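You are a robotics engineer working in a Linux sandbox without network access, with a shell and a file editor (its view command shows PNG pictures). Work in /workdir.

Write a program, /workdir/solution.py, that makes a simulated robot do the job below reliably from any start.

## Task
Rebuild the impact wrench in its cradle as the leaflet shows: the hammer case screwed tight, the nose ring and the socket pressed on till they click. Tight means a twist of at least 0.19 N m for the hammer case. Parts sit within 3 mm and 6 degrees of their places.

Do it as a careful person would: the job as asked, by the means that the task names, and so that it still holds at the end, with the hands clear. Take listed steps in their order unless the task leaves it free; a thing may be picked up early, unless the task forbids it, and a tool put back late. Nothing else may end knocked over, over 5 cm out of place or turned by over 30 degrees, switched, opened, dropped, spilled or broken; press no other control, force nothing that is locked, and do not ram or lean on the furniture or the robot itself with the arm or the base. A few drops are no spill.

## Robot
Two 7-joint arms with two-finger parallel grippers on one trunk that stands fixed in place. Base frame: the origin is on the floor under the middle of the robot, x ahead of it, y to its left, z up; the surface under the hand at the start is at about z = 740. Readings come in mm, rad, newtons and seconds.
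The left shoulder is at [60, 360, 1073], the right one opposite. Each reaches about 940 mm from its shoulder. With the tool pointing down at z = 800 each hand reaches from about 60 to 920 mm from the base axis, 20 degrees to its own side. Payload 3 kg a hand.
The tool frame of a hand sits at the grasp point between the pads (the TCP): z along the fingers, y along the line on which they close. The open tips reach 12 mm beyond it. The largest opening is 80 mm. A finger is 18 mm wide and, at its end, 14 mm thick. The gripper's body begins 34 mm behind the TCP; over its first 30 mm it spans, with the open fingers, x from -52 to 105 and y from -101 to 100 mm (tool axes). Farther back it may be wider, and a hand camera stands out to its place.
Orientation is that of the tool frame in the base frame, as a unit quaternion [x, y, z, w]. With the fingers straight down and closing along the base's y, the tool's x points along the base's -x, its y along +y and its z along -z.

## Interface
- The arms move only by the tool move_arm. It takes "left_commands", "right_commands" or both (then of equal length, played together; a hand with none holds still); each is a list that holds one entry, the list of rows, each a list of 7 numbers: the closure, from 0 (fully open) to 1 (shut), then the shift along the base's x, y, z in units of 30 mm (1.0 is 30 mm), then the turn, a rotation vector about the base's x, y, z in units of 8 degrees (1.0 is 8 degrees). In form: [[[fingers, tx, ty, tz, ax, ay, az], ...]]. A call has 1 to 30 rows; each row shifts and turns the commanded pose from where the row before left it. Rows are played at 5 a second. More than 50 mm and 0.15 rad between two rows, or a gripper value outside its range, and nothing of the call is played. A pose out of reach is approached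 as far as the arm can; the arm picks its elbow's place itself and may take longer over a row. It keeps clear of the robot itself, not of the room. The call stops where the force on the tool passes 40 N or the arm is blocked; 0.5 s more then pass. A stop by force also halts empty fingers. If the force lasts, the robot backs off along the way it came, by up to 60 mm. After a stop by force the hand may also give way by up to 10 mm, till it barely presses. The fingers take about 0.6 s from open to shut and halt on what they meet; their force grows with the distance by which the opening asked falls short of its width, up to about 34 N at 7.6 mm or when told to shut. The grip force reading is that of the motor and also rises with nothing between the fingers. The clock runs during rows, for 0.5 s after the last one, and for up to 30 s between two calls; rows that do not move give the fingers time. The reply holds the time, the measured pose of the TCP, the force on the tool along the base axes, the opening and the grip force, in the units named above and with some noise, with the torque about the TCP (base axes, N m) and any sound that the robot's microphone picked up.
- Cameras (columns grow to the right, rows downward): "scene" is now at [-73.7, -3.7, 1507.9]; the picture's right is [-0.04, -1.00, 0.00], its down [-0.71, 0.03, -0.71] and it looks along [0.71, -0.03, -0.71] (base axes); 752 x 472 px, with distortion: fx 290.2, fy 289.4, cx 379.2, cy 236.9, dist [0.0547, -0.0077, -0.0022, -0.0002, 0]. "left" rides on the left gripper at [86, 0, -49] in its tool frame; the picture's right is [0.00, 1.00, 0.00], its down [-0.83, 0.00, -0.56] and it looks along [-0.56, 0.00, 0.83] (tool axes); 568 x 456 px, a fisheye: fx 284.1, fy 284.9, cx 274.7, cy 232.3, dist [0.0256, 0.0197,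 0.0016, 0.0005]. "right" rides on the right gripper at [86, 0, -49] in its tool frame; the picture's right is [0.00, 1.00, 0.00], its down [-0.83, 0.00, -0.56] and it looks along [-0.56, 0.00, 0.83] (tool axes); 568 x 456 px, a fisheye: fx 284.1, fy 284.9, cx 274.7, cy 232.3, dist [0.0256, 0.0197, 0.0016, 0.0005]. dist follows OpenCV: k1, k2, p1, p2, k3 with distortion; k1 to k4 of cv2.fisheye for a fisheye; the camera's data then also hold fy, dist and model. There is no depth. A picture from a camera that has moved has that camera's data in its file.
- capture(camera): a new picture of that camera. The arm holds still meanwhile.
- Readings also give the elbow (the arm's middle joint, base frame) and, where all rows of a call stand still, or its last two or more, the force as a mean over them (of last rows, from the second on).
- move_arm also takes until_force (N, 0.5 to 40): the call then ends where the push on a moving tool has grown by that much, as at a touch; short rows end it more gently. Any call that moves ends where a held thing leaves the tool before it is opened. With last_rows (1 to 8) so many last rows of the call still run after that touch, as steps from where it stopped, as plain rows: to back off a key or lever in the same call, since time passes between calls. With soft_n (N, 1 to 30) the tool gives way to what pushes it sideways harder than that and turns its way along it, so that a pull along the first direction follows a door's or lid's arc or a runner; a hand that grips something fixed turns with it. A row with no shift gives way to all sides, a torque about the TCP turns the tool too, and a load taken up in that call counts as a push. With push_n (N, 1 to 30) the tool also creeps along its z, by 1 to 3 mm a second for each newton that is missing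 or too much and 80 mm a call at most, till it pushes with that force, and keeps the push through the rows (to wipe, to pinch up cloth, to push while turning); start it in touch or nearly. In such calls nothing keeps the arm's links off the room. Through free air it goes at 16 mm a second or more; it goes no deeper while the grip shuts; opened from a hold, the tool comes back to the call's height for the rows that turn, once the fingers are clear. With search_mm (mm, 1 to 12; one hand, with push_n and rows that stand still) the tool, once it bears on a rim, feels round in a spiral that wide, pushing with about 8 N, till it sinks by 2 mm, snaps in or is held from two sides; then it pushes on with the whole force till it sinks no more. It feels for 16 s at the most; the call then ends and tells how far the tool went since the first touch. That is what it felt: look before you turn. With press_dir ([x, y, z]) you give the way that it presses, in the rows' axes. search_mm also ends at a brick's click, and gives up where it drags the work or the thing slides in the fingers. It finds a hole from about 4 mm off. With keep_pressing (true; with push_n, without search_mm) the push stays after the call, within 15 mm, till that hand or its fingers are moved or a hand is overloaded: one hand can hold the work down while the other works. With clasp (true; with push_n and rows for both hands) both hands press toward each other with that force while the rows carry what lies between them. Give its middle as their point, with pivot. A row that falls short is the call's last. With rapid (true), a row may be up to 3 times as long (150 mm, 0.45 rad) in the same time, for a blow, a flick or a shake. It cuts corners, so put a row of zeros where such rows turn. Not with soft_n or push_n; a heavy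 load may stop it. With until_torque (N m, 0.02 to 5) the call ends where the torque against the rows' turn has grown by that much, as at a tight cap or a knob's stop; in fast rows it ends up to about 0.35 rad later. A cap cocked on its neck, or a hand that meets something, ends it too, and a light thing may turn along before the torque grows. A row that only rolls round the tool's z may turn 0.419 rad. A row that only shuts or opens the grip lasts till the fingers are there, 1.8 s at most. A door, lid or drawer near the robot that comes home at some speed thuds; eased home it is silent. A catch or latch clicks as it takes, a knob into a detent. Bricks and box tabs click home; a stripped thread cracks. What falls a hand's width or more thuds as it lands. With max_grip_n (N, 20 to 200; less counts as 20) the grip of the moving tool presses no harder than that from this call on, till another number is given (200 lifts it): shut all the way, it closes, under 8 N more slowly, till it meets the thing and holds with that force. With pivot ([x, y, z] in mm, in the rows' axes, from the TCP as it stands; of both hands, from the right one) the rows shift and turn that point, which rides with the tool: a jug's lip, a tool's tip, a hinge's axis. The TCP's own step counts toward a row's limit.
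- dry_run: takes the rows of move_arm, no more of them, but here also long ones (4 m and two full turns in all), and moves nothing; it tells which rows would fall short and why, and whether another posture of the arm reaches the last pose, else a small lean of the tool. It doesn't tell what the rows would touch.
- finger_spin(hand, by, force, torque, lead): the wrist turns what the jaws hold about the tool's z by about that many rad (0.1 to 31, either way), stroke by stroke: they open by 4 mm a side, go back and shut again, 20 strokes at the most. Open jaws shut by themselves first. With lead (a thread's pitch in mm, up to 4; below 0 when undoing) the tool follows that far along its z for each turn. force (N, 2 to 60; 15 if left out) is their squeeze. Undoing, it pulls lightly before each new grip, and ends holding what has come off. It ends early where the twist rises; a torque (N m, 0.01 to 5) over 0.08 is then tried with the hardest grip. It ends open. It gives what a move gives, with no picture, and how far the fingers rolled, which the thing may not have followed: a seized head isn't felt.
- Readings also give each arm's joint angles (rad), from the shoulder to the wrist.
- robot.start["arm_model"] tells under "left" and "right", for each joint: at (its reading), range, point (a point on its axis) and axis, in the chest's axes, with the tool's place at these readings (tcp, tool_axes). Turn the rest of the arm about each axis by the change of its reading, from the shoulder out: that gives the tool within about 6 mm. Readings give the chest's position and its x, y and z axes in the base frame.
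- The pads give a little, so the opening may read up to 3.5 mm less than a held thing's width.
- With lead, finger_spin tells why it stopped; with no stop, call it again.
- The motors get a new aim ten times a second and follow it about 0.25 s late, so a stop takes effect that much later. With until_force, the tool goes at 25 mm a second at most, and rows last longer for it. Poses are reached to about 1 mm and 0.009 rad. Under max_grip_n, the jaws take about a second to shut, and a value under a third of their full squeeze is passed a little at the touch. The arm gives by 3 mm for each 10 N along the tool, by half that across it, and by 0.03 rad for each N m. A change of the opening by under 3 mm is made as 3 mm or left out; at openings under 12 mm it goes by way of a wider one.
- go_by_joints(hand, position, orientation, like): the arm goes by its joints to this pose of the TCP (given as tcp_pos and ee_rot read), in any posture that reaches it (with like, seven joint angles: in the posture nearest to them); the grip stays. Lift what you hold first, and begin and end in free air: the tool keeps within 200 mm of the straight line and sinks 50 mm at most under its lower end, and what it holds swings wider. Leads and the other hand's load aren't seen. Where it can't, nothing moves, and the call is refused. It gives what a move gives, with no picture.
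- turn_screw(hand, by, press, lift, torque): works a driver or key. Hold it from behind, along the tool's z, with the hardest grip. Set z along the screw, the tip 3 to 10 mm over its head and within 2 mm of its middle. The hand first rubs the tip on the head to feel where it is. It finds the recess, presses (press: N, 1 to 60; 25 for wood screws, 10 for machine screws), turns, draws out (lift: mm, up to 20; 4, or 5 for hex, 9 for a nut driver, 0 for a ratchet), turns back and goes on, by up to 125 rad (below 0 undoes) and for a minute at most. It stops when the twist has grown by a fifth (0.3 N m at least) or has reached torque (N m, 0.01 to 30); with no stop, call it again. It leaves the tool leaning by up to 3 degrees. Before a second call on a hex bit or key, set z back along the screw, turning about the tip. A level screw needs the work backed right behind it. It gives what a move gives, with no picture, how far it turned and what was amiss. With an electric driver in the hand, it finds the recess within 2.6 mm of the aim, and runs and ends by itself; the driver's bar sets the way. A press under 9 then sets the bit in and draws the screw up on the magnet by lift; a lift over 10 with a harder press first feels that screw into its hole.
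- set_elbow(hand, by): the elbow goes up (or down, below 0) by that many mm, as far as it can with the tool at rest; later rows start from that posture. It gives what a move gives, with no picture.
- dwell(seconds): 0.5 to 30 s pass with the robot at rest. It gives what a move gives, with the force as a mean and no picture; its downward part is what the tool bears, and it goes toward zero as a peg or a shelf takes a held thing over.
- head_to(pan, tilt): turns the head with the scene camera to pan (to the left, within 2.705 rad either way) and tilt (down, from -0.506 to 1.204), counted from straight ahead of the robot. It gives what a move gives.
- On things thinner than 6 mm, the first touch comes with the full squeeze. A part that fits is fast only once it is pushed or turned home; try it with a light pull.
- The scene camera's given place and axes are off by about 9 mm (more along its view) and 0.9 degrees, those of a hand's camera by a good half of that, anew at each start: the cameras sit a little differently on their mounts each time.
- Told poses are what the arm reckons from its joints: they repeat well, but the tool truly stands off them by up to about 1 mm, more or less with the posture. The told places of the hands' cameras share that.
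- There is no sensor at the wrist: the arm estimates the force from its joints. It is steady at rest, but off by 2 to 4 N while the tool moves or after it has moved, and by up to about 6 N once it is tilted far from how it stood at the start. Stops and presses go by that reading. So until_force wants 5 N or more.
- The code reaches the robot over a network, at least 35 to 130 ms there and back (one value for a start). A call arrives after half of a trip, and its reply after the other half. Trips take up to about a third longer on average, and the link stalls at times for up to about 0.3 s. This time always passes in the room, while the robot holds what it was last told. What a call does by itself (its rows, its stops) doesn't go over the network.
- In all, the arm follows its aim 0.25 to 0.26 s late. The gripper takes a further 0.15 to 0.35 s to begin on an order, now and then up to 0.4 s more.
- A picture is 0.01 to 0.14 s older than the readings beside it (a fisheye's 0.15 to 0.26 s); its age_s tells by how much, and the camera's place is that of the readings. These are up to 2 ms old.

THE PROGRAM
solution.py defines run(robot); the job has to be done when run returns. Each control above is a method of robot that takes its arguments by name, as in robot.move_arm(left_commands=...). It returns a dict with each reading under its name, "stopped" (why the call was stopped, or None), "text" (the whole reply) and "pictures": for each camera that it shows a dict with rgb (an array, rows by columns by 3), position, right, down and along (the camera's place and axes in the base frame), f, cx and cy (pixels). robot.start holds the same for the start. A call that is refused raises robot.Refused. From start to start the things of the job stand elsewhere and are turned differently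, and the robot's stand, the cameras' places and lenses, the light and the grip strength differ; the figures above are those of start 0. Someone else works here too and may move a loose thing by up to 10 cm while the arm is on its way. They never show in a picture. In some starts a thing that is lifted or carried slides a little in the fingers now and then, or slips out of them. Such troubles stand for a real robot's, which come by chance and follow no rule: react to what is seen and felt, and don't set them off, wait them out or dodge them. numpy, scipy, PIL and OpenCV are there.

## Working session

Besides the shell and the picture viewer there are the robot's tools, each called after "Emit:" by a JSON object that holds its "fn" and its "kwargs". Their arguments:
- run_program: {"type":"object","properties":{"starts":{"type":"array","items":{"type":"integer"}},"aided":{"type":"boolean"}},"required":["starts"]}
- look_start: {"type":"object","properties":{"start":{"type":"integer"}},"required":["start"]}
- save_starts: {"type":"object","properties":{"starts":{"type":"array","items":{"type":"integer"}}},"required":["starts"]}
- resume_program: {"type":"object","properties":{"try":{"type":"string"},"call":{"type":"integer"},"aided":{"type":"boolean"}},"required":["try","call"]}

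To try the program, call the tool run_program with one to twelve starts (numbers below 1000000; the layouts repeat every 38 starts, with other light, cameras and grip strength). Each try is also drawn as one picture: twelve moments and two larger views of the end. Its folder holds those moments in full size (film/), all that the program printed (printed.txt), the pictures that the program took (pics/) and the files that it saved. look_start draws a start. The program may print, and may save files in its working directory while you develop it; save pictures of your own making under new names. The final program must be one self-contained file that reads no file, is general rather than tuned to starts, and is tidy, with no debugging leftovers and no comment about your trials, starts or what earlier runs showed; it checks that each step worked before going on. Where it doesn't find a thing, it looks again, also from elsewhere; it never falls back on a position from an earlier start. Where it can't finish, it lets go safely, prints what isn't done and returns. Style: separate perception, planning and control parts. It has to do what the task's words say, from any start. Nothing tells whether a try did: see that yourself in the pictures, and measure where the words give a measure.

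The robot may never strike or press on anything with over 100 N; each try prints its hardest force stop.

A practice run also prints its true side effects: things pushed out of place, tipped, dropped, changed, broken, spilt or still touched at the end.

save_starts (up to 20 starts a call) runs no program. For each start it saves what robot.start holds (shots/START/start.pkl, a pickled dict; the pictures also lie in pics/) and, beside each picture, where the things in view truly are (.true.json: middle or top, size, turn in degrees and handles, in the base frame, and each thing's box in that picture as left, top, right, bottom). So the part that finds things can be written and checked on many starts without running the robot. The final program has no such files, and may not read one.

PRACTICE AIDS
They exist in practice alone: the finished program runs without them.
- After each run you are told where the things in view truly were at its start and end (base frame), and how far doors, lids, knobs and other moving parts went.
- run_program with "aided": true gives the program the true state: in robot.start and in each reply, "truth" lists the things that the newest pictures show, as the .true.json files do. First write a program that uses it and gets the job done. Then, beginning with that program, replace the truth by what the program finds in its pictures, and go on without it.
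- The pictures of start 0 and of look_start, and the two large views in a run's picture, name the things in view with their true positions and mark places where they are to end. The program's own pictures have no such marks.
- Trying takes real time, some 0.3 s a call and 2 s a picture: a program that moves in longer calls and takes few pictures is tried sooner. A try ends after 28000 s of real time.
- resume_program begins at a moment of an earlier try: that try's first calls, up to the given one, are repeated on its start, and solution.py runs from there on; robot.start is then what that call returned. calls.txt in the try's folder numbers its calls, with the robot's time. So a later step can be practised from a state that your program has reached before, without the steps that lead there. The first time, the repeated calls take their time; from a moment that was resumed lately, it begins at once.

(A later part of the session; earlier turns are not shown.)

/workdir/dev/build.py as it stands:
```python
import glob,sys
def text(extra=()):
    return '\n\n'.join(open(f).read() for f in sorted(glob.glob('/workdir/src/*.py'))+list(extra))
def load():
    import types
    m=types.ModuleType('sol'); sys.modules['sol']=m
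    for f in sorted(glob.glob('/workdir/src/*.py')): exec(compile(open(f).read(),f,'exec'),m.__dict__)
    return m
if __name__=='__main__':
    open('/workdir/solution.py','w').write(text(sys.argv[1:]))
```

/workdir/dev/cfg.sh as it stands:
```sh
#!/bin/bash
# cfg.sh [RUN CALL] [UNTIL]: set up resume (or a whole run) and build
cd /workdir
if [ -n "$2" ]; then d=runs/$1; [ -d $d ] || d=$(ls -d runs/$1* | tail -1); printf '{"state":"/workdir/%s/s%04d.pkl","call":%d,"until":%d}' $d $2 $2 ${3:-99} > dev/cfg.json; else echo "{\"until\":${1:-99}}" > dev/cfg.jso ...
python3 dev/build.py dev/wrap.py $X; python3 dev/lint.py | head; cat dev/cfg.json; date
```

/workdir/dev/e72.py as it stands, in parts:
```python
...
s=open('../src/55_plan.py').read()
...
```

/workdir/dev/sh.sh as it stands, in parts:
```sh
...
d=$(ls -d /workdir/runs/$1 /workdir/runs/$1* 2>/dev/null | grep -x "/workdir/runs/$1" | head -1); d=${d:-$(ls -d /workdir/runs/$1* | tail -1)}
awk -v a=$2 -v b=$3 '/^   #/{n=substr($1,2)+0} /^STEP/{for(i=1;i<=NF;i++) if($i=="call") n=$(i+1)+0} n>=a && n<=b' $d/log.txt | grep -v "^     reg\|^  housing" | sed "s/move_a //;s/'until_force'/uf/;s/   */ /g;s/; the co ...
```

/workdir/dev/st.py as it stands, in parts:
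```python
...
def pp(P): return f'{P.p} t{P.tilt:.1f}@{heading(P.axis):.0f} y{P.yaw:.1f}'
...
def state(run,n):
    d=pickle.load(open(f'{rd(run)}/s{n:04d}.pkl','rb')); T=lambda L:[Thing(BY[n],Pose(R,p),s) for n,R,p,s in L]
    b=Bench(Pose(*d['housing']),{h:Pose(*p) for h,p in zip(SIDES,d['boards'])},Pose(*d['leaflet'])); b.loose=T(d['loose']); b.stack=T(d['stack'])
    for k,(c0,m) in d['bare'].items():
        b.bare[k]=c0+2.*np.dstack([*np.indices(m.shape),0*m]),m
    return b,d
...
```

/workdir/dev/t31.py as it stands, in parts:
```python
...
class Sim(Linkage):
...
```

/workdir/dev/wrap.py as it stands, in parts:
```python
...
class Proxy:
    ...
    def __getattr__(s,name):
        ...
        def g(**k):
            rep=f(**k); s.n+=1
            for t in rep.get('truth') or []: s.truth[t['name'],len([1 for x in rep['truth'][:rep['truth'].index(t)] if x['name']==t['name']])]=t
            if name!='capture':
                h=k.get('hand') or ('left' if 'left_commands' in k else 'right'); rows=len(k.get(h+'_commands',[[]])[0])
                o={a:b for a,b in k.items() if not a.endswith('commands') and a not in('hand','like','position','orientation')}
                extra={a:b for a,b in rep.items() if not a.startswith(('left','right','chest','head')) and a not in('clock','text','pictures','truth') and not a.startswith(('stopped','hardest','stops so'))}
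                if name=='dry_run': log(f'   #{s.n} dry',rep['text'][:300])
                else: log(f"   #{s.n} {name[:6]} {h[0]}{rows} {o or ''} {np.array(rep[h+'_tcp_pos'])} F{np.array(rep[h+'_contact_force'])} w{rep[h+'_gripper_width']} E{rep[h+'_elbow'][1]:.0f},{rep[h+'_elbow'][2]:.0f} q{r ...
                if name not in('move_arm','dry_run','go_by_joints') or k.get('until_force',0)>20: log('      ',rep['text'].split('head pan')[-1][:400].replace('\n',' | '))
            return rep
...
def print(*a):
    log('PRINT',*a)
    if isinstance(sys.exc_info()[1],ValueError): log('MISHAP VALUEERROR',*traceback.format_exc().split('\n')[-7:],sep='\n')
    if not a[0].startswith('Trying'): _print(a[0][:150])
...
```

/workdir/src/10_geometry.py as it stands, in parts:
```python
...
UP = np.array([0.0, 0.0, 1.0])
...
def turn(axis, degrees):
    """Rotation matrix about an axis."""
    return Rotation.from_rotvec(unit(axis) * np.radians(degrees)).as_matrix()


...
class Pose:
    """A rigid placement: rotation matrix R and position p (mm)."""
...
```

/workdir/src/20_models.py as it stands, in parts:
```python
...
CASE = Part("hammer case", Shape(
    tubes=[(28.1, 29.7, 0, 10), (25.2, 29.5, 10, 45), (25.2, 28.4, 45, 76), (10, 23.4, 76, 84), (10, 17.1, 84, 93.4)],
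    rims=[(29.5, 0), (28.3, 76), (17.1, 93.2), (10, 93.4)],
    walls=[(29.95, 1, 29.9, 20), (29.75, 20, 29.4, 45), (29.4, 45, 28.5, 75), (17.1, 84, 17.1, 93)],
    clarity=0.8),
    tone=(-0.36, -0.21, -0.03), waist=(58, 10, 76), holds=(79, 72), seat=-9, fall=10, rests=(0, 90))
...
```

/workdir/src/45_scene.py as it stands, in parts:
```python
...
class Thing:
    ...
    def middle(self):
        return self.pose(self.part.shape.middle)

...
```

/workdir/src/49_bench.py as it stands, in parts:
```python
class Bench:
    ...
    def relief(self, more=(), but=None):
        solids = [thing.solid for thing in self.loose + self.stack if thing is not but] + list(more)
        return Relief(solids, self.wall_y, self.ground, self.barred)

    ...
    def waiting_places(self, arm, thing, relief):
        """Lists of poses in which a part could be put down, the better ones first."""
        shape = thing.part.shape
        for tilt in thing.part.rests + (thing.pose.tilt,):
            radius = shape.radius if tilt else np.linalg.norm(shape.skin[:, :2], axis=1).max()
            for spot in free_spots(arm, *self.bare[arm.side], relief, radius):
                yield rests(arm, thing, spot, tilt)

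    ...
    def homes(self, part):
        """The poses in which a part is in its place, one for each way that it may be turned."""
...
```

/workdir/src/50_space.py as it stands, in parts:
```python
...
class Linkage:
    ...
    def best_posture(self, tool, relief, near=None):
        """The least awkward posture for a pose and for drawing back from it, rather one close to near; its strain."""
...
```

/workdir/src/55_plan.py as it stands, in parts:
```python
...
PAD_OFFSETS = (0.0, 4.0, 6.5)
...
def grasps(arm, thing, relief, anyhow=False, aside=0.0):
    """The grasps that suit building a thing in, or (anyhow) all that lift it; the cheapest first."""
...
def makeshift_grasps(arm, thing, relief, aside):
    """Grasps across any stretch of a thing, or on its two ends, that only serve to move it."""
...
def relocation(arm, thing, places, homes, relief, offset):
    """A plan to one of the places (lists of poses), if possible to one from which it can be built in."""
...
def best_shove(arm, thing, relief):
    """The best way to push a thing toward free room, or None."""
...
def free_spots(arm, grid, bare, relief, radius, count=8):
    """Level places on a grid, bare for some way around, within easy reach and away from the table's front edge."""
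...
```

```bash
cd /workdir && cp -r src src_bak12 && dev/cfg.sh && cat runs/0[4-5]*/log.txt | grep -A1 "^  plan cost" | grep "^  plan cost" | grep -v "home \[66[0-9]" | awk '{for(i=1;i<=NF;i++) if($i=="home") print $0}' | grep -E "home \[ ?(9[0-9][0-9]|8[89][0-9])" | cut -c1-170 | head -40
```

```text
attr? self DIRECTIONS 759
attr? self DIRECTIONS 773
attr? seen append 869
attr? self SIZE 1492
attr? self SIZE 1499
attr? self BELLY 1593
attr? self DIRECTIONS 773
attr? self CORNER 1499
attr? self DIRECTIONS 760
{"until":99}
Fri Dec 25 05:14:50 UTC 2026
  plan cost 15.2 grasp [ 905.41 -206.27  776.75] lean 30 yaw 80 home [ 894.45 -455.99  769.7 ] t90.0@126 y125.9 fall 0.0
  plan cost 12.6 grasp [ 870.2  -123.79  778.16] lean 34 yaw 118 home [ 918.54 -302.39  769.7 ] t90.0@-129 y-128.5 fall 1.2
  plan cost 18.1 grasp [ 875.71 -197.66  776.62] lean 30 yaw -20 home [ 939.29 -354.69  769.7 ] t90.0@-156 y-155.9 fall 0.0
  plan cost 14.7 grasp [ 896.79 -178.77  777.92] lean 34 yaw 112 home [ 920.42 -339.73  769.7 ] t90.0@-131 y-131.0 fall 2.7
  plan cost 14.2 grasp [ 721.24 -110.79  778.05] lean 34 yaw -4 home [ 941.49 -401.17  769.7 ] t90.0@154 y153.5 fall 0.0
  plan cost 7.6 grasp [ 787.69 -222.39  778.28] lean 23 yaw 147 home [ 934.09 -327.59  769.7 ] t90.0@-130 y-130.2 fall 0.0
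  plan cost 15.1 grasp [ 853.1  -228.63  780.49] lean 22 yaw -27 home [ 920.88 -466.2   769.7 ] t90.0@125 y125.4 fall 0.0
  plan cost 9.9 grasp [ 809.79 -267.77  778.29] lean 22 yaw 41 home [ 916.9  -462.77  769.7 ] t90.0@126 y125.6 fall 0.0
  plan cost 12.1 grasp [ 837.06 -193.46  777.82] lean 15 yaw 181 home [ 936.09 -292.37  769.7 ] t90.0@-128 y-127.9 fall 0.0
  plan cost 10.1 grasp [ 801.53 -179.99  778.49] lean 15 yaw 201 home [ 915.81 -305.47  769.7 ] t90.0@-129 y-128.6 fall 0.0
  plan cost 9.8 grasp [ 792.42 -168.28  778.44] lean 22 yaw 48 home [ 946.53 -333.89  769.7 ] t90.0@158 y158.0 fall 0.0
  plan cost 14.1 grasp [ 778.29 -113.71  778.26] lean 34 yaw -4 home [ 928.78 -392.06  769.7 ] t90.0@154 y154.1 fall 0.0
  plan cost 9.7 grasp [ 882.3  -118.9   769.44] lean 23 yaw -21 home [ 929.48 -373.63  769.7 ] t90.0@179 y179.1 fall 0.0
  plan cost 14.8 grasp [ 905.31 -205.62  776.75] lean 30 yaw 80 home [ 930.51 -399.08  769.7 ] t90.0@130 y129.9 fall 0.0
  plan cost 13.6 grasp [ 869.61 -121.84  776.7 ] lean 30 yaw 114 home [ 919.11 -324.18  769.7 ] t90.0@-130 y-129.9 fall 0.0
  plan cost 10.7 grasp [ 613.12 -386.92  766.43] lean 30 yaw 53 home [ 922.46 -429.18  769.  ] t180.0@-45 y108.7 fall 0.0
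  plan cost 18.1 grasp [ 872.44 -197.21  778.26] lean 33 yaw 156 home [ 927.29 -344.1   769.7 ] t90.0@-131 y-131.3 fall 0.0
  plan cost 13.8 grasp [ 720.54 -110.32  777.96] lean 34 yaw -4 home [ 928.75 -388.45  769.7 ] t90.0@154 y154.4 fall 0.0
  plan cost 7.5 grasp [ 787.4  -223.65  778.59] lean 21 yaw 147 home [ 934.26 -334.84  769.7 ] t90.0@-131 y-130.7 fall 0.0
  plan cost 14.8 grasp [ 855.24 -229.53  775.44] lean 30 yaw -24 home [ 916.41 -448.88  769.7 ] t90.0@126 y126.5 fall 0.0
  plan cost 9.9 grasp [ 809.79 -268.35  777.79] lean 22 yaw 41 home [ 913.51 -507.65  769.7 ] t90.0@123 y122.7 fall 0.0
  plan cost 8.6 grasp [ 614.1  -346.51  764.65] lean 20 yaw 45 home [ 893.12 -309.64  769.  ] t180.0@-57 y-61.5 fall 0.0
  plan cost 12.0 grasp [ 836.8  -184.74  778.05] lean 15 yaw 180 home [ 939.13 -323.85  769.7 ] t90.0@-130 y-129.9 fall 0.0
  plan cost 10.1 grasp [ 813.39 -176.12  777.83] lean 15 yaw 201 home [ 916.77 -305.85  769.7 ] t90.0@-129 y-128.6 fall 0.0
  plan cost 10.9 grasp [ 744.7  -126.82  776.44] lean 21 yaw 183 home [ 917.67 -340.16  769.7 ] t90.0@-131 y-131.0 fall 0.0
  plan cost 11.9 grasp [ 645.9  -121.97  755.97] lean 25 yaw -40 home [ 883.72 -372.1   750.73] t93.3@-1 y9.9 fall 0.0
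  plan cost 13.8 grasp [ 651.39 -126.63  755.61] lean 35 yaw -40 home [ 903.94 -237.49  750.73] t93.3@8 y19.0 fall 0.0
  plan cost 9.7 grasp [ 789.67 -164.44  778.21] lean 22 yaw 48 home [ 941.17 -293.96  769.7 ] t90.0@161 y160.8 fall 0.0
  plan cost 9.1 grasp [ 630.2  -311.05  764.99] lean 30 yaw 55 home [ 904.56 -373.38  769.  ] t180.0@39 y134.2 fall 0.0
  plan cost 16.0 grasp [ 711.54 -237.55  780.32] lean 31 yaw 61 home [ 929.73 -482.78  769.7 ] t90.0@124 y123.9 fall 0.0
  plan cost 13.9 grasp [ 907.54 -205.67  778.1 ] lean 34 yaw 90 home [ 931.67 -350.61  769.7 ] t90.0@-156 y-155.7 fall 0.0
  plan cost 13.2 grasp [ 760.51 -113.34  777.83] lean 34 yaw -4 home [ 941.57 -361.77  769.7 ] t90.0@180 y179.8 fall 0.0
  plan cost 14.9 grasp [ 902.96 -217.53  775.71] lean 30 yaw 80 home [ 917.34 -414.13  769.7 ] t90.0@129 y128.8 fall 0.0
  plan cost 13.6 grasp [ 870.29 -122.12  776.72] lean 30 yaw 114 home [ 919.38 -311.86  769.7 ] t90.0@-129 y-129.1 fall 0.0
  plan cost 18.3 grasp [ 874.11 -198.07  778.34] lean 33 yaw 155 home [ 927.47 -305.55  769.7 ] t90.0@-129 y-128.7 fall 0.2
  plan cost 12.2 grasp [ 885.73 -144.55  777.9 ] lean 34 yaw 112 home [ 940.17 -253.68  769.7 ] t90.0@-125 y-125.5 fall 0.0
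  plan cost 9.7 grasp [ 822.06 -123.    778.17] lean 21 yaw 76 home [ 941.27 -356.67  769.7 ] t90.0@133 y132.5 fall 0.0
  plan cost 13.1 grasp [ 684.92 -109.87  777.73] lean 33 yaw -4 home [ 933.89 -360.16  769.7 ] t90.0@180 y-180.0 fall 0.0
  plan cost 13.0 grasp [ 733.97 -116.31  774.66] lean 15 yaw -3 home [ 921.79 -381.42  769.7 ] t90.0@131 y131.0 fall 0.0
  plan cost 7.5 grasp [ 786.32 -222.57  779.19] lean 21 yaw 147 home [ 933.14 -335.89  769.7 ] t90.0@-131 y-130.7 fall 0.0
```

Emit:
{"fn": "run_program", "kwargs": {"starts": [163]}}

```text
start 163: the program ran to its end; ended at 1224 s after 486 calls; force stops 0; side effects: none; picture: runs/061_start163/film.png
truly, at the start (base frame, mm): copper wound stator middle [846.0, 338.0, 760.0], turned -100.0 degrees; magnet rotor middle [646.0, 169.0, 781.0], turned -1.0 degrees; bearing plate middle [601.0, 338.0, 755.0], turned -60.0 degrees; planet carrier middle [565.0, 178.0, 755.0], turned -111.0 degrees; brass planet gear middle [775.0, 335.0, 758.0], turned -90.0 degrees; brass planet gear middle [785.0, 295.0, 758.0], turned -90.0 degrees; brass planet gear middle [775.0, 257.0, 758.0], turned -90.0 degrees; ring gear middle [762.0, 150.0, 753.0], turned 78.0 degrees; cam shaft middle [709.0, 391.0, 769.0], turned -15.0 degrees; brass spring seat middle [658.0, -189.0, 761.0], turned -99.0 degrees; blue spring middle [834.0, -384.0, 756.0], turned 45.0 degrees; impact hammer middle [585.0, -362.0, 760.0], turned 132.0 degrees; winged anvil middle [610.0, -147.0, 770.0], turned -20.0 degrees; white thrust washer middle [715.0, -260.0, 758.0], turned -99.0 degrees; hammer case middle [827.0, -180.0, 778.0], turned -108.0 degrees; rubber nose ring middle [555.0, -294.0, 745.0], turned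 -88.0 degrees
truly, at the end (base frame, mm): hammer case middle [665.0, 0.0, 852.0], turned -5.0 degrees; rubber nose ring middle [665.0, 0.0, 894.0], turned -49.0 degrees; black nut socket middle [665.0, 1.0, 920.0], turned -94.0 degrees; motor parts board middle [700.0, 265.0, 751.0], turned -90.0 degrees; hammer parts board middle [718.0, -264.0, 751.0], turned -99.0 degrees; stripped wrench body middle [734.0, 1.0, 805.0], turned -90.0 degrees; service cradle middle [740.0, 0.0, 767.0], turned -90.0 degrees; wrench leaflet middle [1039.0, 30.0, 873.0], turned -90.0 degrees
The wrench is rebuilt.
```

```bash
cd /workdir && grep -n "^STEP 1[3-5]" runs/061_start163/log.txt; ls dev | tr '\n' ' '; sed -n '/STEP 14/,/STEP 15/p' runs/061_start163/log.txt | grep -E "plan cost|rec hammer" | cut -c1-170; grep -n "" runs/060_start163/calls.txt | sed -n '365,440p' | cut -d: -f2 | awk '{printf "%s:%s:%s ", $1,$2,substr($4,1,3)}'
```

```text
360:STEP 13 thrust washer call 293 t=433s cpu=106
382:STEP 14 hammer case call 310 t=461s cpu=111
406:STEP 14 hammer case call 323 t=486s cpu=118
420:STEP 14 hammer case call 333 t=499s cpu=121
439:STEP 14 hammer case call 359 t=540s cpu=128
448:STEP 14 hammer case call 365 t=550s cpu=131
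457:STEP 14 hammer case call 371 t=559s cpu=133
472:STEP 14 hammer case call 395 t=588s cpu=139
512:STEP 15 nose ring call 425 t=700s cpu=145
__pycache__ boards.pkl build.py cam.py cfg.json cfg.sh e70.py e71.py e72.py e73.py env.py gt.pkl lg.sh lint.py m0_left.npy m0_right.npy prep.py rig.py s12.pkl scene0.pkl scene2.pkl scene3.pkl scene4.pkl scene5.pkl scene6.pkl scene7.pkl scene8.pkl sd.sh sh.sh shp.py sm.sh st.py sub.py sv.py t1.py t10.py t11.py t12.py t13.py t14.py t15.py t16.py t17.py t18.py t19.py t2.py t20.py t21.py t22.py t23.py t24.py t25.py t26.py t27.py t28.py t29.py t3.py t30.py t31.py t32.py t33.py t34.py t35.py t36.py t37.py t38.py t39.py t4.py t40.py t41.py t42.py t43.py t44.py t45.py t46.py t47.py t48.py t49.py t5.py t50.py t51.py t52.py t53.py t54.py t55.py t56.py t57.py t58.py t59.py t6.py t60.py t61.py t62.py t63.py t64.py t65.py t66.py t67.py t68.py t7.py t70.py t71.py t72.py t73.py t74.py t75.py t76.py t77.py t78.py t79.py t8.py t80.py t81.py t82.py t9.py tab.py ts.py v1.py wrap.py x1.py x2.py x_gbj.py x_ik.py xp.py   rec hammer  [ 785.52 -158.4   778.98] t90.7@-26 y-26.2 s0.53
  plan cost 6.8 grasp [ 827.4  -179.04  778.41] lean 0 yaw 154 home [ 804.68 -271.53  778.49] t90.0@-126 y-126.0 fall 0.0
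  plan cost 8.0 grasp [ 762.4  -329.81  778.49] lean 30 yaw 54 home [665.26   0.67 805.94] t0.0@0 y-0.0 fall 0.0
  rec hammer  [ 810.95 -252.54  779.34] t90.7@-126 y-126.5 s0.65
  plan cost 9.0 grasp [ 767.83 -310.74  779.13] lean 34 yaw 58 home [665.26   0.67 805.94] t0.0@0 y-15.0 fall 0.0
  rec hammer  [ 899.41 -340.59  770.98] t92.0@-138 y-138.0 s0.61
  plan cost 8.0 grasp [ 845.91 -388.7   768.45] lean 32 yaw 42 home [665.26   0.67 805.94] t0.0@0 y-0.0 fall 0.0
  rec hammer  [ 898.85 -340.98  770.74] t91.8@-138 y-137.6 s0.58
  plan cost 14.0 grasp [ 845.62 -389.41  768.5 ] lean 32 yaw 42 home [665.26   0.67 805.94] t0.0@0 y-0.0 fall 0.0
  rec hammer  [ 899.33 -340.79  771.13] t92.0@-138 y-138.0 s0.59
  plan cost 14.0 grasp [ 845.74 -388.82  768.67] lean 32 yaw 42 home [665.26   0.67 805.94] t0.0@0 y-0.0 fall 0.0
365:869.2:mov 366:869.2:cap 367:876.0:mov 368:877.5:mov 369:877.6:cap 370:887.4:mov 371:887.5:cap 372:892.6:mov 373:892.6:cap 374:902.3:mov 375:902.4:cap 376:907.7:mov 377:907.8:cap 378:918.2:mov 379:918.3:cap 380:922.8:mov 381:922.8:cap 382:927.3:mov 383:927.4:cap 384:931.1:mov 385:931.1:cap 386:935.0:mov 387:935.1:cap 388:938.8:mov 389:938.9:cap 390:942.9:mov 391:943.1:cap 392:944.4:mov 393:946.3:go_ 394:947.9:mov 395:948.0:cap 396:951.4:mov 397:951.5:cap 398:955.0:mov 399:955.1:cap 400:959.1:mov 401:959.2:cap 402:963.1:mov 403:963.1:cap 404:970.9:mov 405:971.0:cap 406:976.1:mov 407:976.2:cap 408:984.9:mov 409:985.0:cap 410:991.1:mov 411:991.2:cap 412:1002.7:mov 413:1002.7:cap 414:1007.9:mov 415:1008.0:cap 416:1017.4:mov 417:1017.4:cap 418:1022.7:mov 419:1022.8:cap 420:1034.7:mov 421:1036.3:mov 422:1036.3:cap 423:1043.1:mov 424:1044.7:mov 425:1044.7:cap 426:1054.1:mov 427:1054.2:cap 428:1058.7:mov 429:1058.7:cap 430:1063.2:mov 431:1063.3:cap 432:1067.0:mov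 433:1067.1:cap 434:1070.7:mov 435:1070.8:cap 436:1074.5:mov 437:1074.5:cap 438:1078.6:mov 439:1078.7:cap 440:1083.2:mov 
```

```bash
cd /workdir && sed -n '/STEP 14 hammer case call 323/,/STEP 14 hammer case call 371/p' runs/061_start163/log.txt | grep -v "^     reg" | sed "s/move_a //;s/'until_force'/uf/;s/   */ /g;s/; the commanded pose is now the measured one//;s/\[ /[/g" | cut -c1-150 | grep -v "^ #3[3-5][0-9] r"; cat dev/t82.py | head -30; cat dev/env.py | head -50
```

```text
STEP 14 hammer case call 323 t=486s cpu=118
 #324 r15 [776.8 -309. 887.5] F[-0.7 0.3 -1.2] w80.0 E-331,1254 q0.1,0.9 
 #326 r27 [776.7 -309. 887.6] F[0.8 0.1 -0.4] w80.0 E-269,1240 q0.5,1.0 
 rec hammer [810.95 -252.54 779.34] t90.7@-126 y-126.5 s0.65
 plan cost 9.0 grasp [767.83 -310.74 779.13] lean 34 yaw 58 home [665.26 0.67 805.94] t0.0@0 y-15.0 fall 0.0
 #328 r18 [743.1 -324.4 819.3] F[0.6 -0.5 1.1] w71.0 E-402,1260 q0.8,0.0 
 reach_f hammer [811.94 -250.73 779.34] t90.7@-126 y-126.5 s0.38
 swing [-0.22 0.87 0.38 1.78 0.79 0.02 -1.84] > [0.61 0.24 -0.06 1.93 -1.55 0.47 -1.27]
 MISHAP the fingers do not hold the hammer case
PRINT Trying again: the fingers do not hold the hammer case.
STEP 14 hammer case call 333 t=499s cpu=121
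 swing [0.49 0.71 -0.66 1.61 0.62 0.75 -0.41] > [0.34 0.8 -0.07 1.29 -0.08 0.73 0.36]
 #349 go_by_ r0 [837.1 -135.6 953. ] F[2.1 -0.1 0.5] w80.0 E-270,1236 q-0.1,0.7 
 SEARCH right ['hammer case']
 board [717.68 -263.65 739.82] t0.0@-2 y-8.8 s0.72
 found hammer case [864. -372. 769.] t91 s0.63
STEP 14 hammer case call 359 t=540s cpu=128
 #360 r19 [808.7 -371.3 864.7] F[0.7 -0.1 1.4] w80.0 E-381,1255 q-0.2,0.1 
 #362 r18 [835.4 -371.4 875.6] F[-0.3 -0.6 -0.8] w80.0 E-429,1218 q-0.5,0.7 
 rec hammer [899.41 -340.59 770.98] t92.0@-138 y-138.0 s0.61
 plan cost 8.0 grasp [845.91 -388.7 768.45] lean 32 yaw 42 home [665.26 0.67 805.94] t0.0@0 y-0.0 fall 0.0
 #364 r21 [826.8 -405.6 809.5] F[1. -1.2 1.3] w71.0 E-466,1189 q0.2,0.4 
 reach_f hammer [901.69 -339.31 770.99] t92.0@-138 y-138.0 s0.39
 MISHAP the hammer case has moved
PRINT Trying again: the hammer case has moved.
STEP 14 hammer case call 365 t=550s cpu=131
 #366 r12 [809.1 -370.5 864. ] F[0.1 -0.6 1.1] w80.0 E-339,1253 q0.3,0.1 
 #368 r18 [835.2 -371.2 875.4] F[-0.2 -0.2 1.2] w80.0 E-387,1228 q-0.2,0.6 
 rec hammer [898.85 -340.98 770.74] t91.8@-138 y-137.6 s0.58
 plan cost 14.0 grasp [845.62 -389.41 768.5 ] lean 32 yaw 42 home [665.26 0.67 805.94] t0.0@0 y-0.0 fall 0.0
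 #370 r13 [825.8 -406.4 809.6] F[1.7 -1.3 0.9] w71.0 E-452,1195 q0.3,0.4 
 reach_f hammer [901.03 -339.12 770.76] t91.8@-138 y-137.6 s0.37
 MISHAP the hammer case has moved
PRINT Trying again: the hammer case has moved.
STEP 14 hammer case call 371 t=559s cpu=133
from st import *
run=sys.argv[1]
V=pickle.load(open(sorted(glob.glob(rd(run)+'/views0*.pkl'))[int(sys.argv[2])],'rb'))
V=[unpack(v) for v in list(V.values())[0]]
I=[(255*(V[i].rgb[...,::-1]/255.)**.7).astype(np.uint8) for i in map(int,sys.argv[3:])]
cv2.imwrite('/workdir/pics/a.png',np.hstack(I))
import sys; sys.path.insert(0,'/workdir/dev')
import build,pickle,json,time,glob,os
S=build.load(); globals().update({k:v for k,v in S.__dict__.items() if not k.startswith('__')})
np.set_printoptions(precision=2,suppress=True,linewidth=170)
def mkview(d,mount=None): return View(d['pic'],d[d['cam']+'_gripper_width'],mount or NOMINAL_MOUNT)
def tile(v,c,s,pts=None,n=280,gamma=.65,color=(0,255,0),up=None):
    c=np.array(c,float); z=unit(c-v.eye); x=unit(np.cross(z,UP if up is None else up)); y=np.cross(z,x)
    a=np.linspace(-s,s,n); uv=v.project(c+a[None,:,None]*x+a[:,None,None]*y)
    im=(255*(sample(v.rgb,uv,cv2.INTER_CUBIC)[...,::-1]/255.)**gamma).astype(np.uint8).copy()
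    if pts is not None and len(pts):
        d=pts-v.eye; d=d*(np.linalg.norm(c-v.eye)/(d@z))[:,None]; q=(np.c_[d@x,d@y]/s+1)/2*(n-1)
        for p in q: cv2.circle(im,(int(p[0]*8),int(p[1]*8)),6,color,-1,cv2.LINE_AA,3)
    return im
def sheet(tiles,cols,name='a'):
    tiles=list(tiles)
    while len(tiles)%cols: tiles.append(tiles[0]*0)
    cv2.imwrite(f'/workdir/pics/{name}.png',np.vstack([np.hstack(tiles[i:i+cols]) for i in range(0,len(tiles),cols)]))
def truth(s):
    seen={}
    for c in ['scene','left','right']:
        for t in json.load(open(f'/workdir/shots/{s%38}/pics/000_{c}.true.json'))['things']: seen[(t['name'],tuple(t['centre']))]=t
    return list(seen.values())
```

```bash
cd /workdir/dev && cat st.py | head -60
```

```text
from env import *
BY={p.name:p for p in STEPS}
def pp(P): return f'{P.p} t{P.tilt:.1f}@{heading(P.axis):.0f} y{P.yaw:.1f}'
def rd(run): return f'/workdir/runs/{run}' if os.path.isdir(f'/workdir/runs/{run}') else sorted(glob.glob(f'/workdir/runs/{run}*'))[-1]
def state(run,n):
    d=pickle.load(open(f'{rd(run)}/s{n:04d}.pkl','rb')); T=lambda L:[Thing(BY[n],Pose(R,p),s) for n,R,p,s in L]
    b=Bench(Pose(*d['housing']),{h:Pose(*p) for h,p in zip(SIDES,d['boards'])},Pose(*d['leaflet'])); b.loose=T(d['loose']); b.stack=T(d['stack'])
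    for k,(c0,m) in d['bare'].items():
        b.bare[k]=c0+2.*np.dstack([*np.indices(m.shape),0*m]),m
    return b,d
def unpack(d):
    v=View.__new__(View); v.__dict__.update(d); v.rgb=cv2.imdecode(d['rgb'],1); v.tool=Pose(*d['tool']); v.camera=Pose(*d['camera']); v.eye=v.camera.p; return v
def rec(f):
    d=pickle.load(open(f,'rb')); K=dict(HOUSING=HOUSING,CRADLE=HANDLE,HANDLE=HANDLE,BASE_PLATE=BASE_PLATE,PALM=PALM,LEAFLET=LEAFLET,**BOARDS,**{p.name:p.shape for p in STEPS})
    d['views']=[unpack(v) for v in d['views']]; d['screens']=[(K[n] if isinstance(n,str) else fingers(n),Pose(R,p)) for n,R,p in d['screens']]
    d['thing']=Thing(BY[d['part']],Pose(*d['pose']),d['score']); return d
def recs(run,pat='*'): return sorted(glob.glob(f'{rd(run)}/v{pat}.pkl'))
```

```bash
cd /workdir/dev && grep -l "relocation\|makeshift" t*.py | tail -3; cat $(grep -l "makeshift" t*.py | tail -1) | head -40
```

```text
t75.py
t76.py
t78.py
from t31 import *
b,d=state('052_start118',191)
th=next(t for t in b.loose if t.part is PLANET); print(pp(th.pose),pp(b.housing),b.housing.local(th.middle))
rel=b.relief(but=th); arm=Sim('left')
for a in (4.5,5.5,6.5,7.5):
    g=[x for s in (a,-a) for x in grasps(arm,th,rel,True,s)]; m=[x for s in (a,-a) for x in makeshift_grasps(arm,th,rel,s)]
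    print(a,len(g),len(m), relocation(arm,th,b.waiting_places(arm,th,b.relief()),b.homes(PLANET),rel,(a,-a)) is not None)
for y in range(76,90): print(y, rel.heights(np.array([b.housing((44,y,0))]),0) if 0 else rel.top[rel._cells(np.array([b.housing((44,y,0))]))], rel.heights(np.array([b.housing((44,y,0))]),2))
```

```bash
cd /workdir/dev && sed -n 1,25p t31.py | cut -c1-200; cat > t83.py <<'E'
from t31 import *
b,d=state('061_start163',359)
arm=Sim('right')
th=next(t for t in b.loose if t.part is CASE)
def lying(part,mid,yaw,tilt=91):
    R=turn(UP,yaw)@turn((0,1,0),tilt); return Pose(R,np.array(mid)-R@part.shape.middle)
for mid,yaw in (((970,-253,769.7),158),((970,-253,769.7),-22),((950,-253,769.7),158),((950,-253,769.7),-22),((930,-300,769.7),90),((950,-300,769.7),90),((930,-300,769.7),0),((990,-360,769.7),180)):
    th.pose=lying(CASE,mid,yaw); rel=b.relief(but=th)
    out=[]
    for a in PAD_OFFSETS:
        g=[x for s in {a,-a} for x in grasps(arm,th,rel,True,s)]; m=[x for s in {a,-a} for x in makeshift_grasps(arm,th,rel,s)]
        ok=[x for x in g+m if np.isfinite(arm.best_posture(x.tool,rel)[1])]
        out.append((len(g),len(m),len(ok)))
    print(mid,yaw,out, best_shove(arm,th,rel) is not None)
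E
python3 t83.py
```

```text
from st import *
S0=pickle.load(open('/workdir/shots/0/start.pkl','rb'))
class Sim(Linkage):
    def __init__(s,side):
        super().__init__(side,S0['arm_model'][side],S0['chest position']); s.q=np.array(S0[side+'_joint angles']); s.aim=s.rest_tool; s.sw=0; s.n=0; s.t=0
    posture=property(lambda s:s.q)
    def run(s,r,tag):
        if not r.stops: s.q=s.follow(s.q,r.path)[-1]
        else:
            if os.environ.get('V'): print('   swing',tag,s.q,'>',r.stops[-1][1],[round(p.p[2]) for p in r.path])
            s.q=s.follow(r.stops[-1][1],r.path[1:]*2)[-1]; s.sw+=1
        s.aim=r.path[-1]
    def go(s,final,rel,short=0.,load=None,tag=''):
        t=time.time(); s.clearance=18 if load else 12
        s.riders=np.vstack([PALM.coarse_skin,fingers(80 if not load else round(load.part.waist[0])).skin]+([load.pose(load.part.shape.coarse_skin)] if load else []))
        r=plan_route(s,final.shifted(short),final,rel); s.n+=1; s.t+=time.time()-t
        if r is None:
            hub=open_air(s,b.housing); h=plan_route(s,hub,hub,rel); print('   detour',tag,'' if h else 'FORCED'); s.run(h or straight_route(s,hub,rel),'hub'); r=plan_route(s,final.shifted(short),final
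        if r is None: print('   NO ROUTE',tag,s.q,pp(s.aim),pp(final),s.best_posture(final,rel)); s.q=s.best_posture(final,rel)[0]; s.aim=final.shifted(short); return
        s.run(r,tag)
    def carry(s,p,rel,relth,up,tag):
        tool=p.setting.tool
        s.go(p.grasp.tool,relth,-50*p.grasp.tool.axis,tag='grasp '+tag); s.q=s.follow(s.q,[p.grasp.tool]*2)[-1]; s.aim=p.grasp.tool
        s.go(tool,rel,up*UP,p.grasp.load,tag='set '+tag)
        s.aim=tool.shifted(-50*tool.axis); s.q=s.follow(s.q,[tool,s.aim,s.aim])[-1]
(970, -253, 769.7) 158 [(1, 15, 10), (2, 22, 17), (2, 19, 16)] False
(970, -253, 769.7) -22 [(2, 11, 11), (1, 31, 28), (0, 37, 33)] False
(950, -253, 769.7) 158 [(38, 88, 125), (58, 160, 217), (58, 162, 219)] True
(950, -253, 769.7) -22 [(14, 118, 132), (34, 230, 264), (34, 232, 266)] True
(930, -300, 769.7) 90 [(60, 0, 60), (112, 0, 112), (116, 0, 116)] False
(950, -300, 769.7) 90 [(0, 0, 0), (0, 0, 0), (0, 0, 0)] False
(930, -300, 769.7) 0 [(36, 229, 265), (82, 460, 542), (86, 467, 553)] True
(990, -360, 769.7) 180 [(0, 0, 0), (0, 2, 1), (0, 2, 2)] False
```

```bash
cd /workdir/dev && cat > t84.py <<'E'
from t31 import *
b,d=state('061_start163',359)
arm=Sim('right')
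th=next(t for t in b.loose if t.part is CASE)
def lying(part,mid,yaw,tilt=91):
    R=turn(UP,yaw)@turn((0,1,0),tilt); return Pose(R,np.array(mid)-R@part.shape.middle)
print([(t.part.name,t.middle.round()) for t in b.loose])
for mid,yaw in (((970,-253,769.7),158),((970,-253,769.7),-22),((974,-253,769.7),158),((970,-253,769.7),68),((970,-253,769.7),-112)):
    th.pose=lying(CASE,mid,yaw); rel=b.relief(but=th)
    print(mid,yaw,[s.round() for s in free_spots(arm,*b.bare['right'],b.relief(),CASE.shape.radius)])
    for a in PAD_OFFSETS:
        p=relocation(arm,th,b.waiting_places(arm,th,b.relief()),b.homes(CASE),rel,a)
        print('  ',a,p and (pp(p.grasp.tool),pp(p.setting.home)))
E
python3 t84.py; cd ..; python3 - <<'E'
import cv2,numpy as np,glob
F=sorted(glob.glob('/workdir/runs/060_start163/pics/*_right.png'))[-6:-2]
print(F)
I=[(255*(cv2.imread(f)/255.)**.7).astype(np.uint8) for f in F]
cv2.imwrite('/workdir/pics/a.png',np.vstack([np.hstack(I[:2]),np.hstack(I[2:])]))
E
```

```text
[('socket', array([ 720., -394.,  754.])), ('nose ring', array([ 555., -293.,  746.])), ('hammer case', array([ 864., -372.,  769.]))]
(970, -253, 769.7) 158 [array([ 775., -309.,  749.]), array([ 789., -229.,  749.]), array([ 641., -423.,  740.]), array([ 665., -489.,  740.])]
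   0.0 ('[ 940.06 -240.9   769.14] t132.1@-8 y-167.3', '[ 651.26 -313.33  748.82] t0.0@124 y64.5')
   4.0 ('[ 942.36 -242.62  771.92] t132.1@-8 y-167.3', '[ 651.26 -313.33  748.82] t0.0@124 y64.5')
   6.5 ('[ 943.8  -243.7   773.66] t132.1@-8 y-167.3', '[ 651.26 -313.33  748.82] t0.0@124 y64.5')
(970, -253, 769.7) -22 [array([ 775., -309.,  749.]), array([ 789., -229.,  749.]), array([ 641., -423.,  740.]), array([ 665., -489.,  740.])]
   0.0 ('[ 935.31 -240.97  777.2 ] t134.0@-7 y-166.1', '[ 674.98 -391.03  769.7 ] t90.0@-136 y-136.2')
   4.0 ('[ 939.66 -240.07  767.94] t134.0@-7 y-166.1', '[ 674.98 -391.03  769.7 ] t90.0@-136 y-136.2')
   6.5 ('[ 930.08 -236.87  780.69] t135.0@-22 y158.0', '[ 674.98 -391.03  769.7 ] t90.0@-136 y-136.2')
(974, -253, 769.7) 158 [array([ 775., -309.,  749.]), array([ 789., -229.,  749.]), array([ 641., -423.,  740.]), array([ 665., -489.,  740.])]
   0.0 None
   4.0 ('[ 932.76 -236.34  771.9 ] t135.0@-22 y158.0', '[ 651.26 -313.33  748.82] t0.0@104 y44.5')
   6.5 ('[ 941.8  -239.99  776.12] t125.0@-22 y158.0', '[ 651.26 -313.33  748.82] t0.0@104 y44.5')
(970, -253, 769.7) 68 [array([ 775., -309.,  749.]), array([ 789., -229.,  749.]), array([ 641., -423.,  740.]), array([ 665., -489.,  740.])]
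   0.0 None
   4.0 None
   6.5 None
(970, -253, 769.7) -112 [array([ 775., -309.,  749.]), array([ 789., -229.,  749.]), array([ 641., -423.,  740.]), array([ 665., -489.,  740.])]
   0.0 None
   4.0 None
   6.5 None
['/workdir/runs/060_start163/pics/562_right.png', '/workdir/runs/060_start163/pics/564_right.png', '/workdir/runs/060_start163/pics/567_right.png', '/workdir/runs/060_start163/pics/569_right.png']
```

View /workdir/pics/a.png

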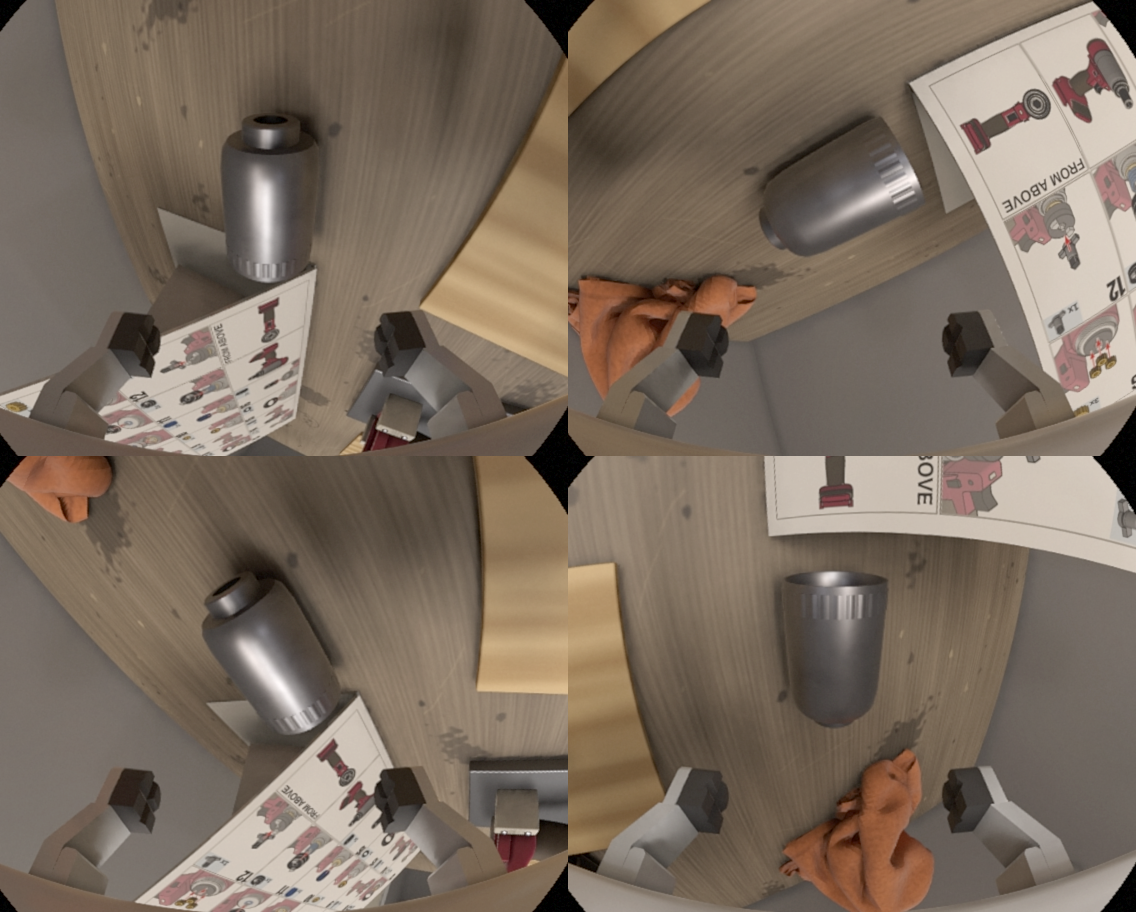

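```bash
cd /workdir && cat runs/05[4-9]*/log.txt | grep "^  MISHAP" | sed 's/\[.*//' | sort | uniq -c | sort -rn | head -30; ls runs/05[4-9]*/log.txt | wc -l; python3 dev/build.py && cmp solution.py final_candidate_1.py && echo same as candidate
```

```text
      9   MISHAP the planet gear cannot be taken as it lies
      5   MISHAP the fingers do not hold the socket
      5   MISHAP the fingers do not hold the planet gear
      4   MISHAP the fingers do not hold the stator
      3   MISHAP the ring gear has moved
      3   MISHAP the fingers do not hold the planet carrier
      3   MISHAP the fingers do not hold the hammer case
      2   MISHAP the right hand did not get to where it was sent
      2   MISHAP the fingers met something on their way to the bearing plate
      2   MISHAP the fingers do not hold the spring
      2   MISHAP the fingers do not hold the rotor
      2   MISHAP the fingers do not hold the hammer
      2   MISHAP the fingers do not hold the cam shaft
      2   MISHAP the fingers do not hold the anvil
      1   MISHAP the spring has moved
      1   MISHAP the rotor does not go into its place
      1   MISHAP the robot refused a call (it found no way there; nothing moved)
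      1   MISHAP the nose ring is not seen in the fingers
      1   MISHAP the hammer case cannot be taken as it lies
      1   MISHAP the fingers do not hold the ring gear
      1   MISHAP the fingers do not hold the nose ring
      1   MISHAP the fingers do not hold the bearing plate
      1   MISHAP the bearing plate has moved
42
same as candidate
```

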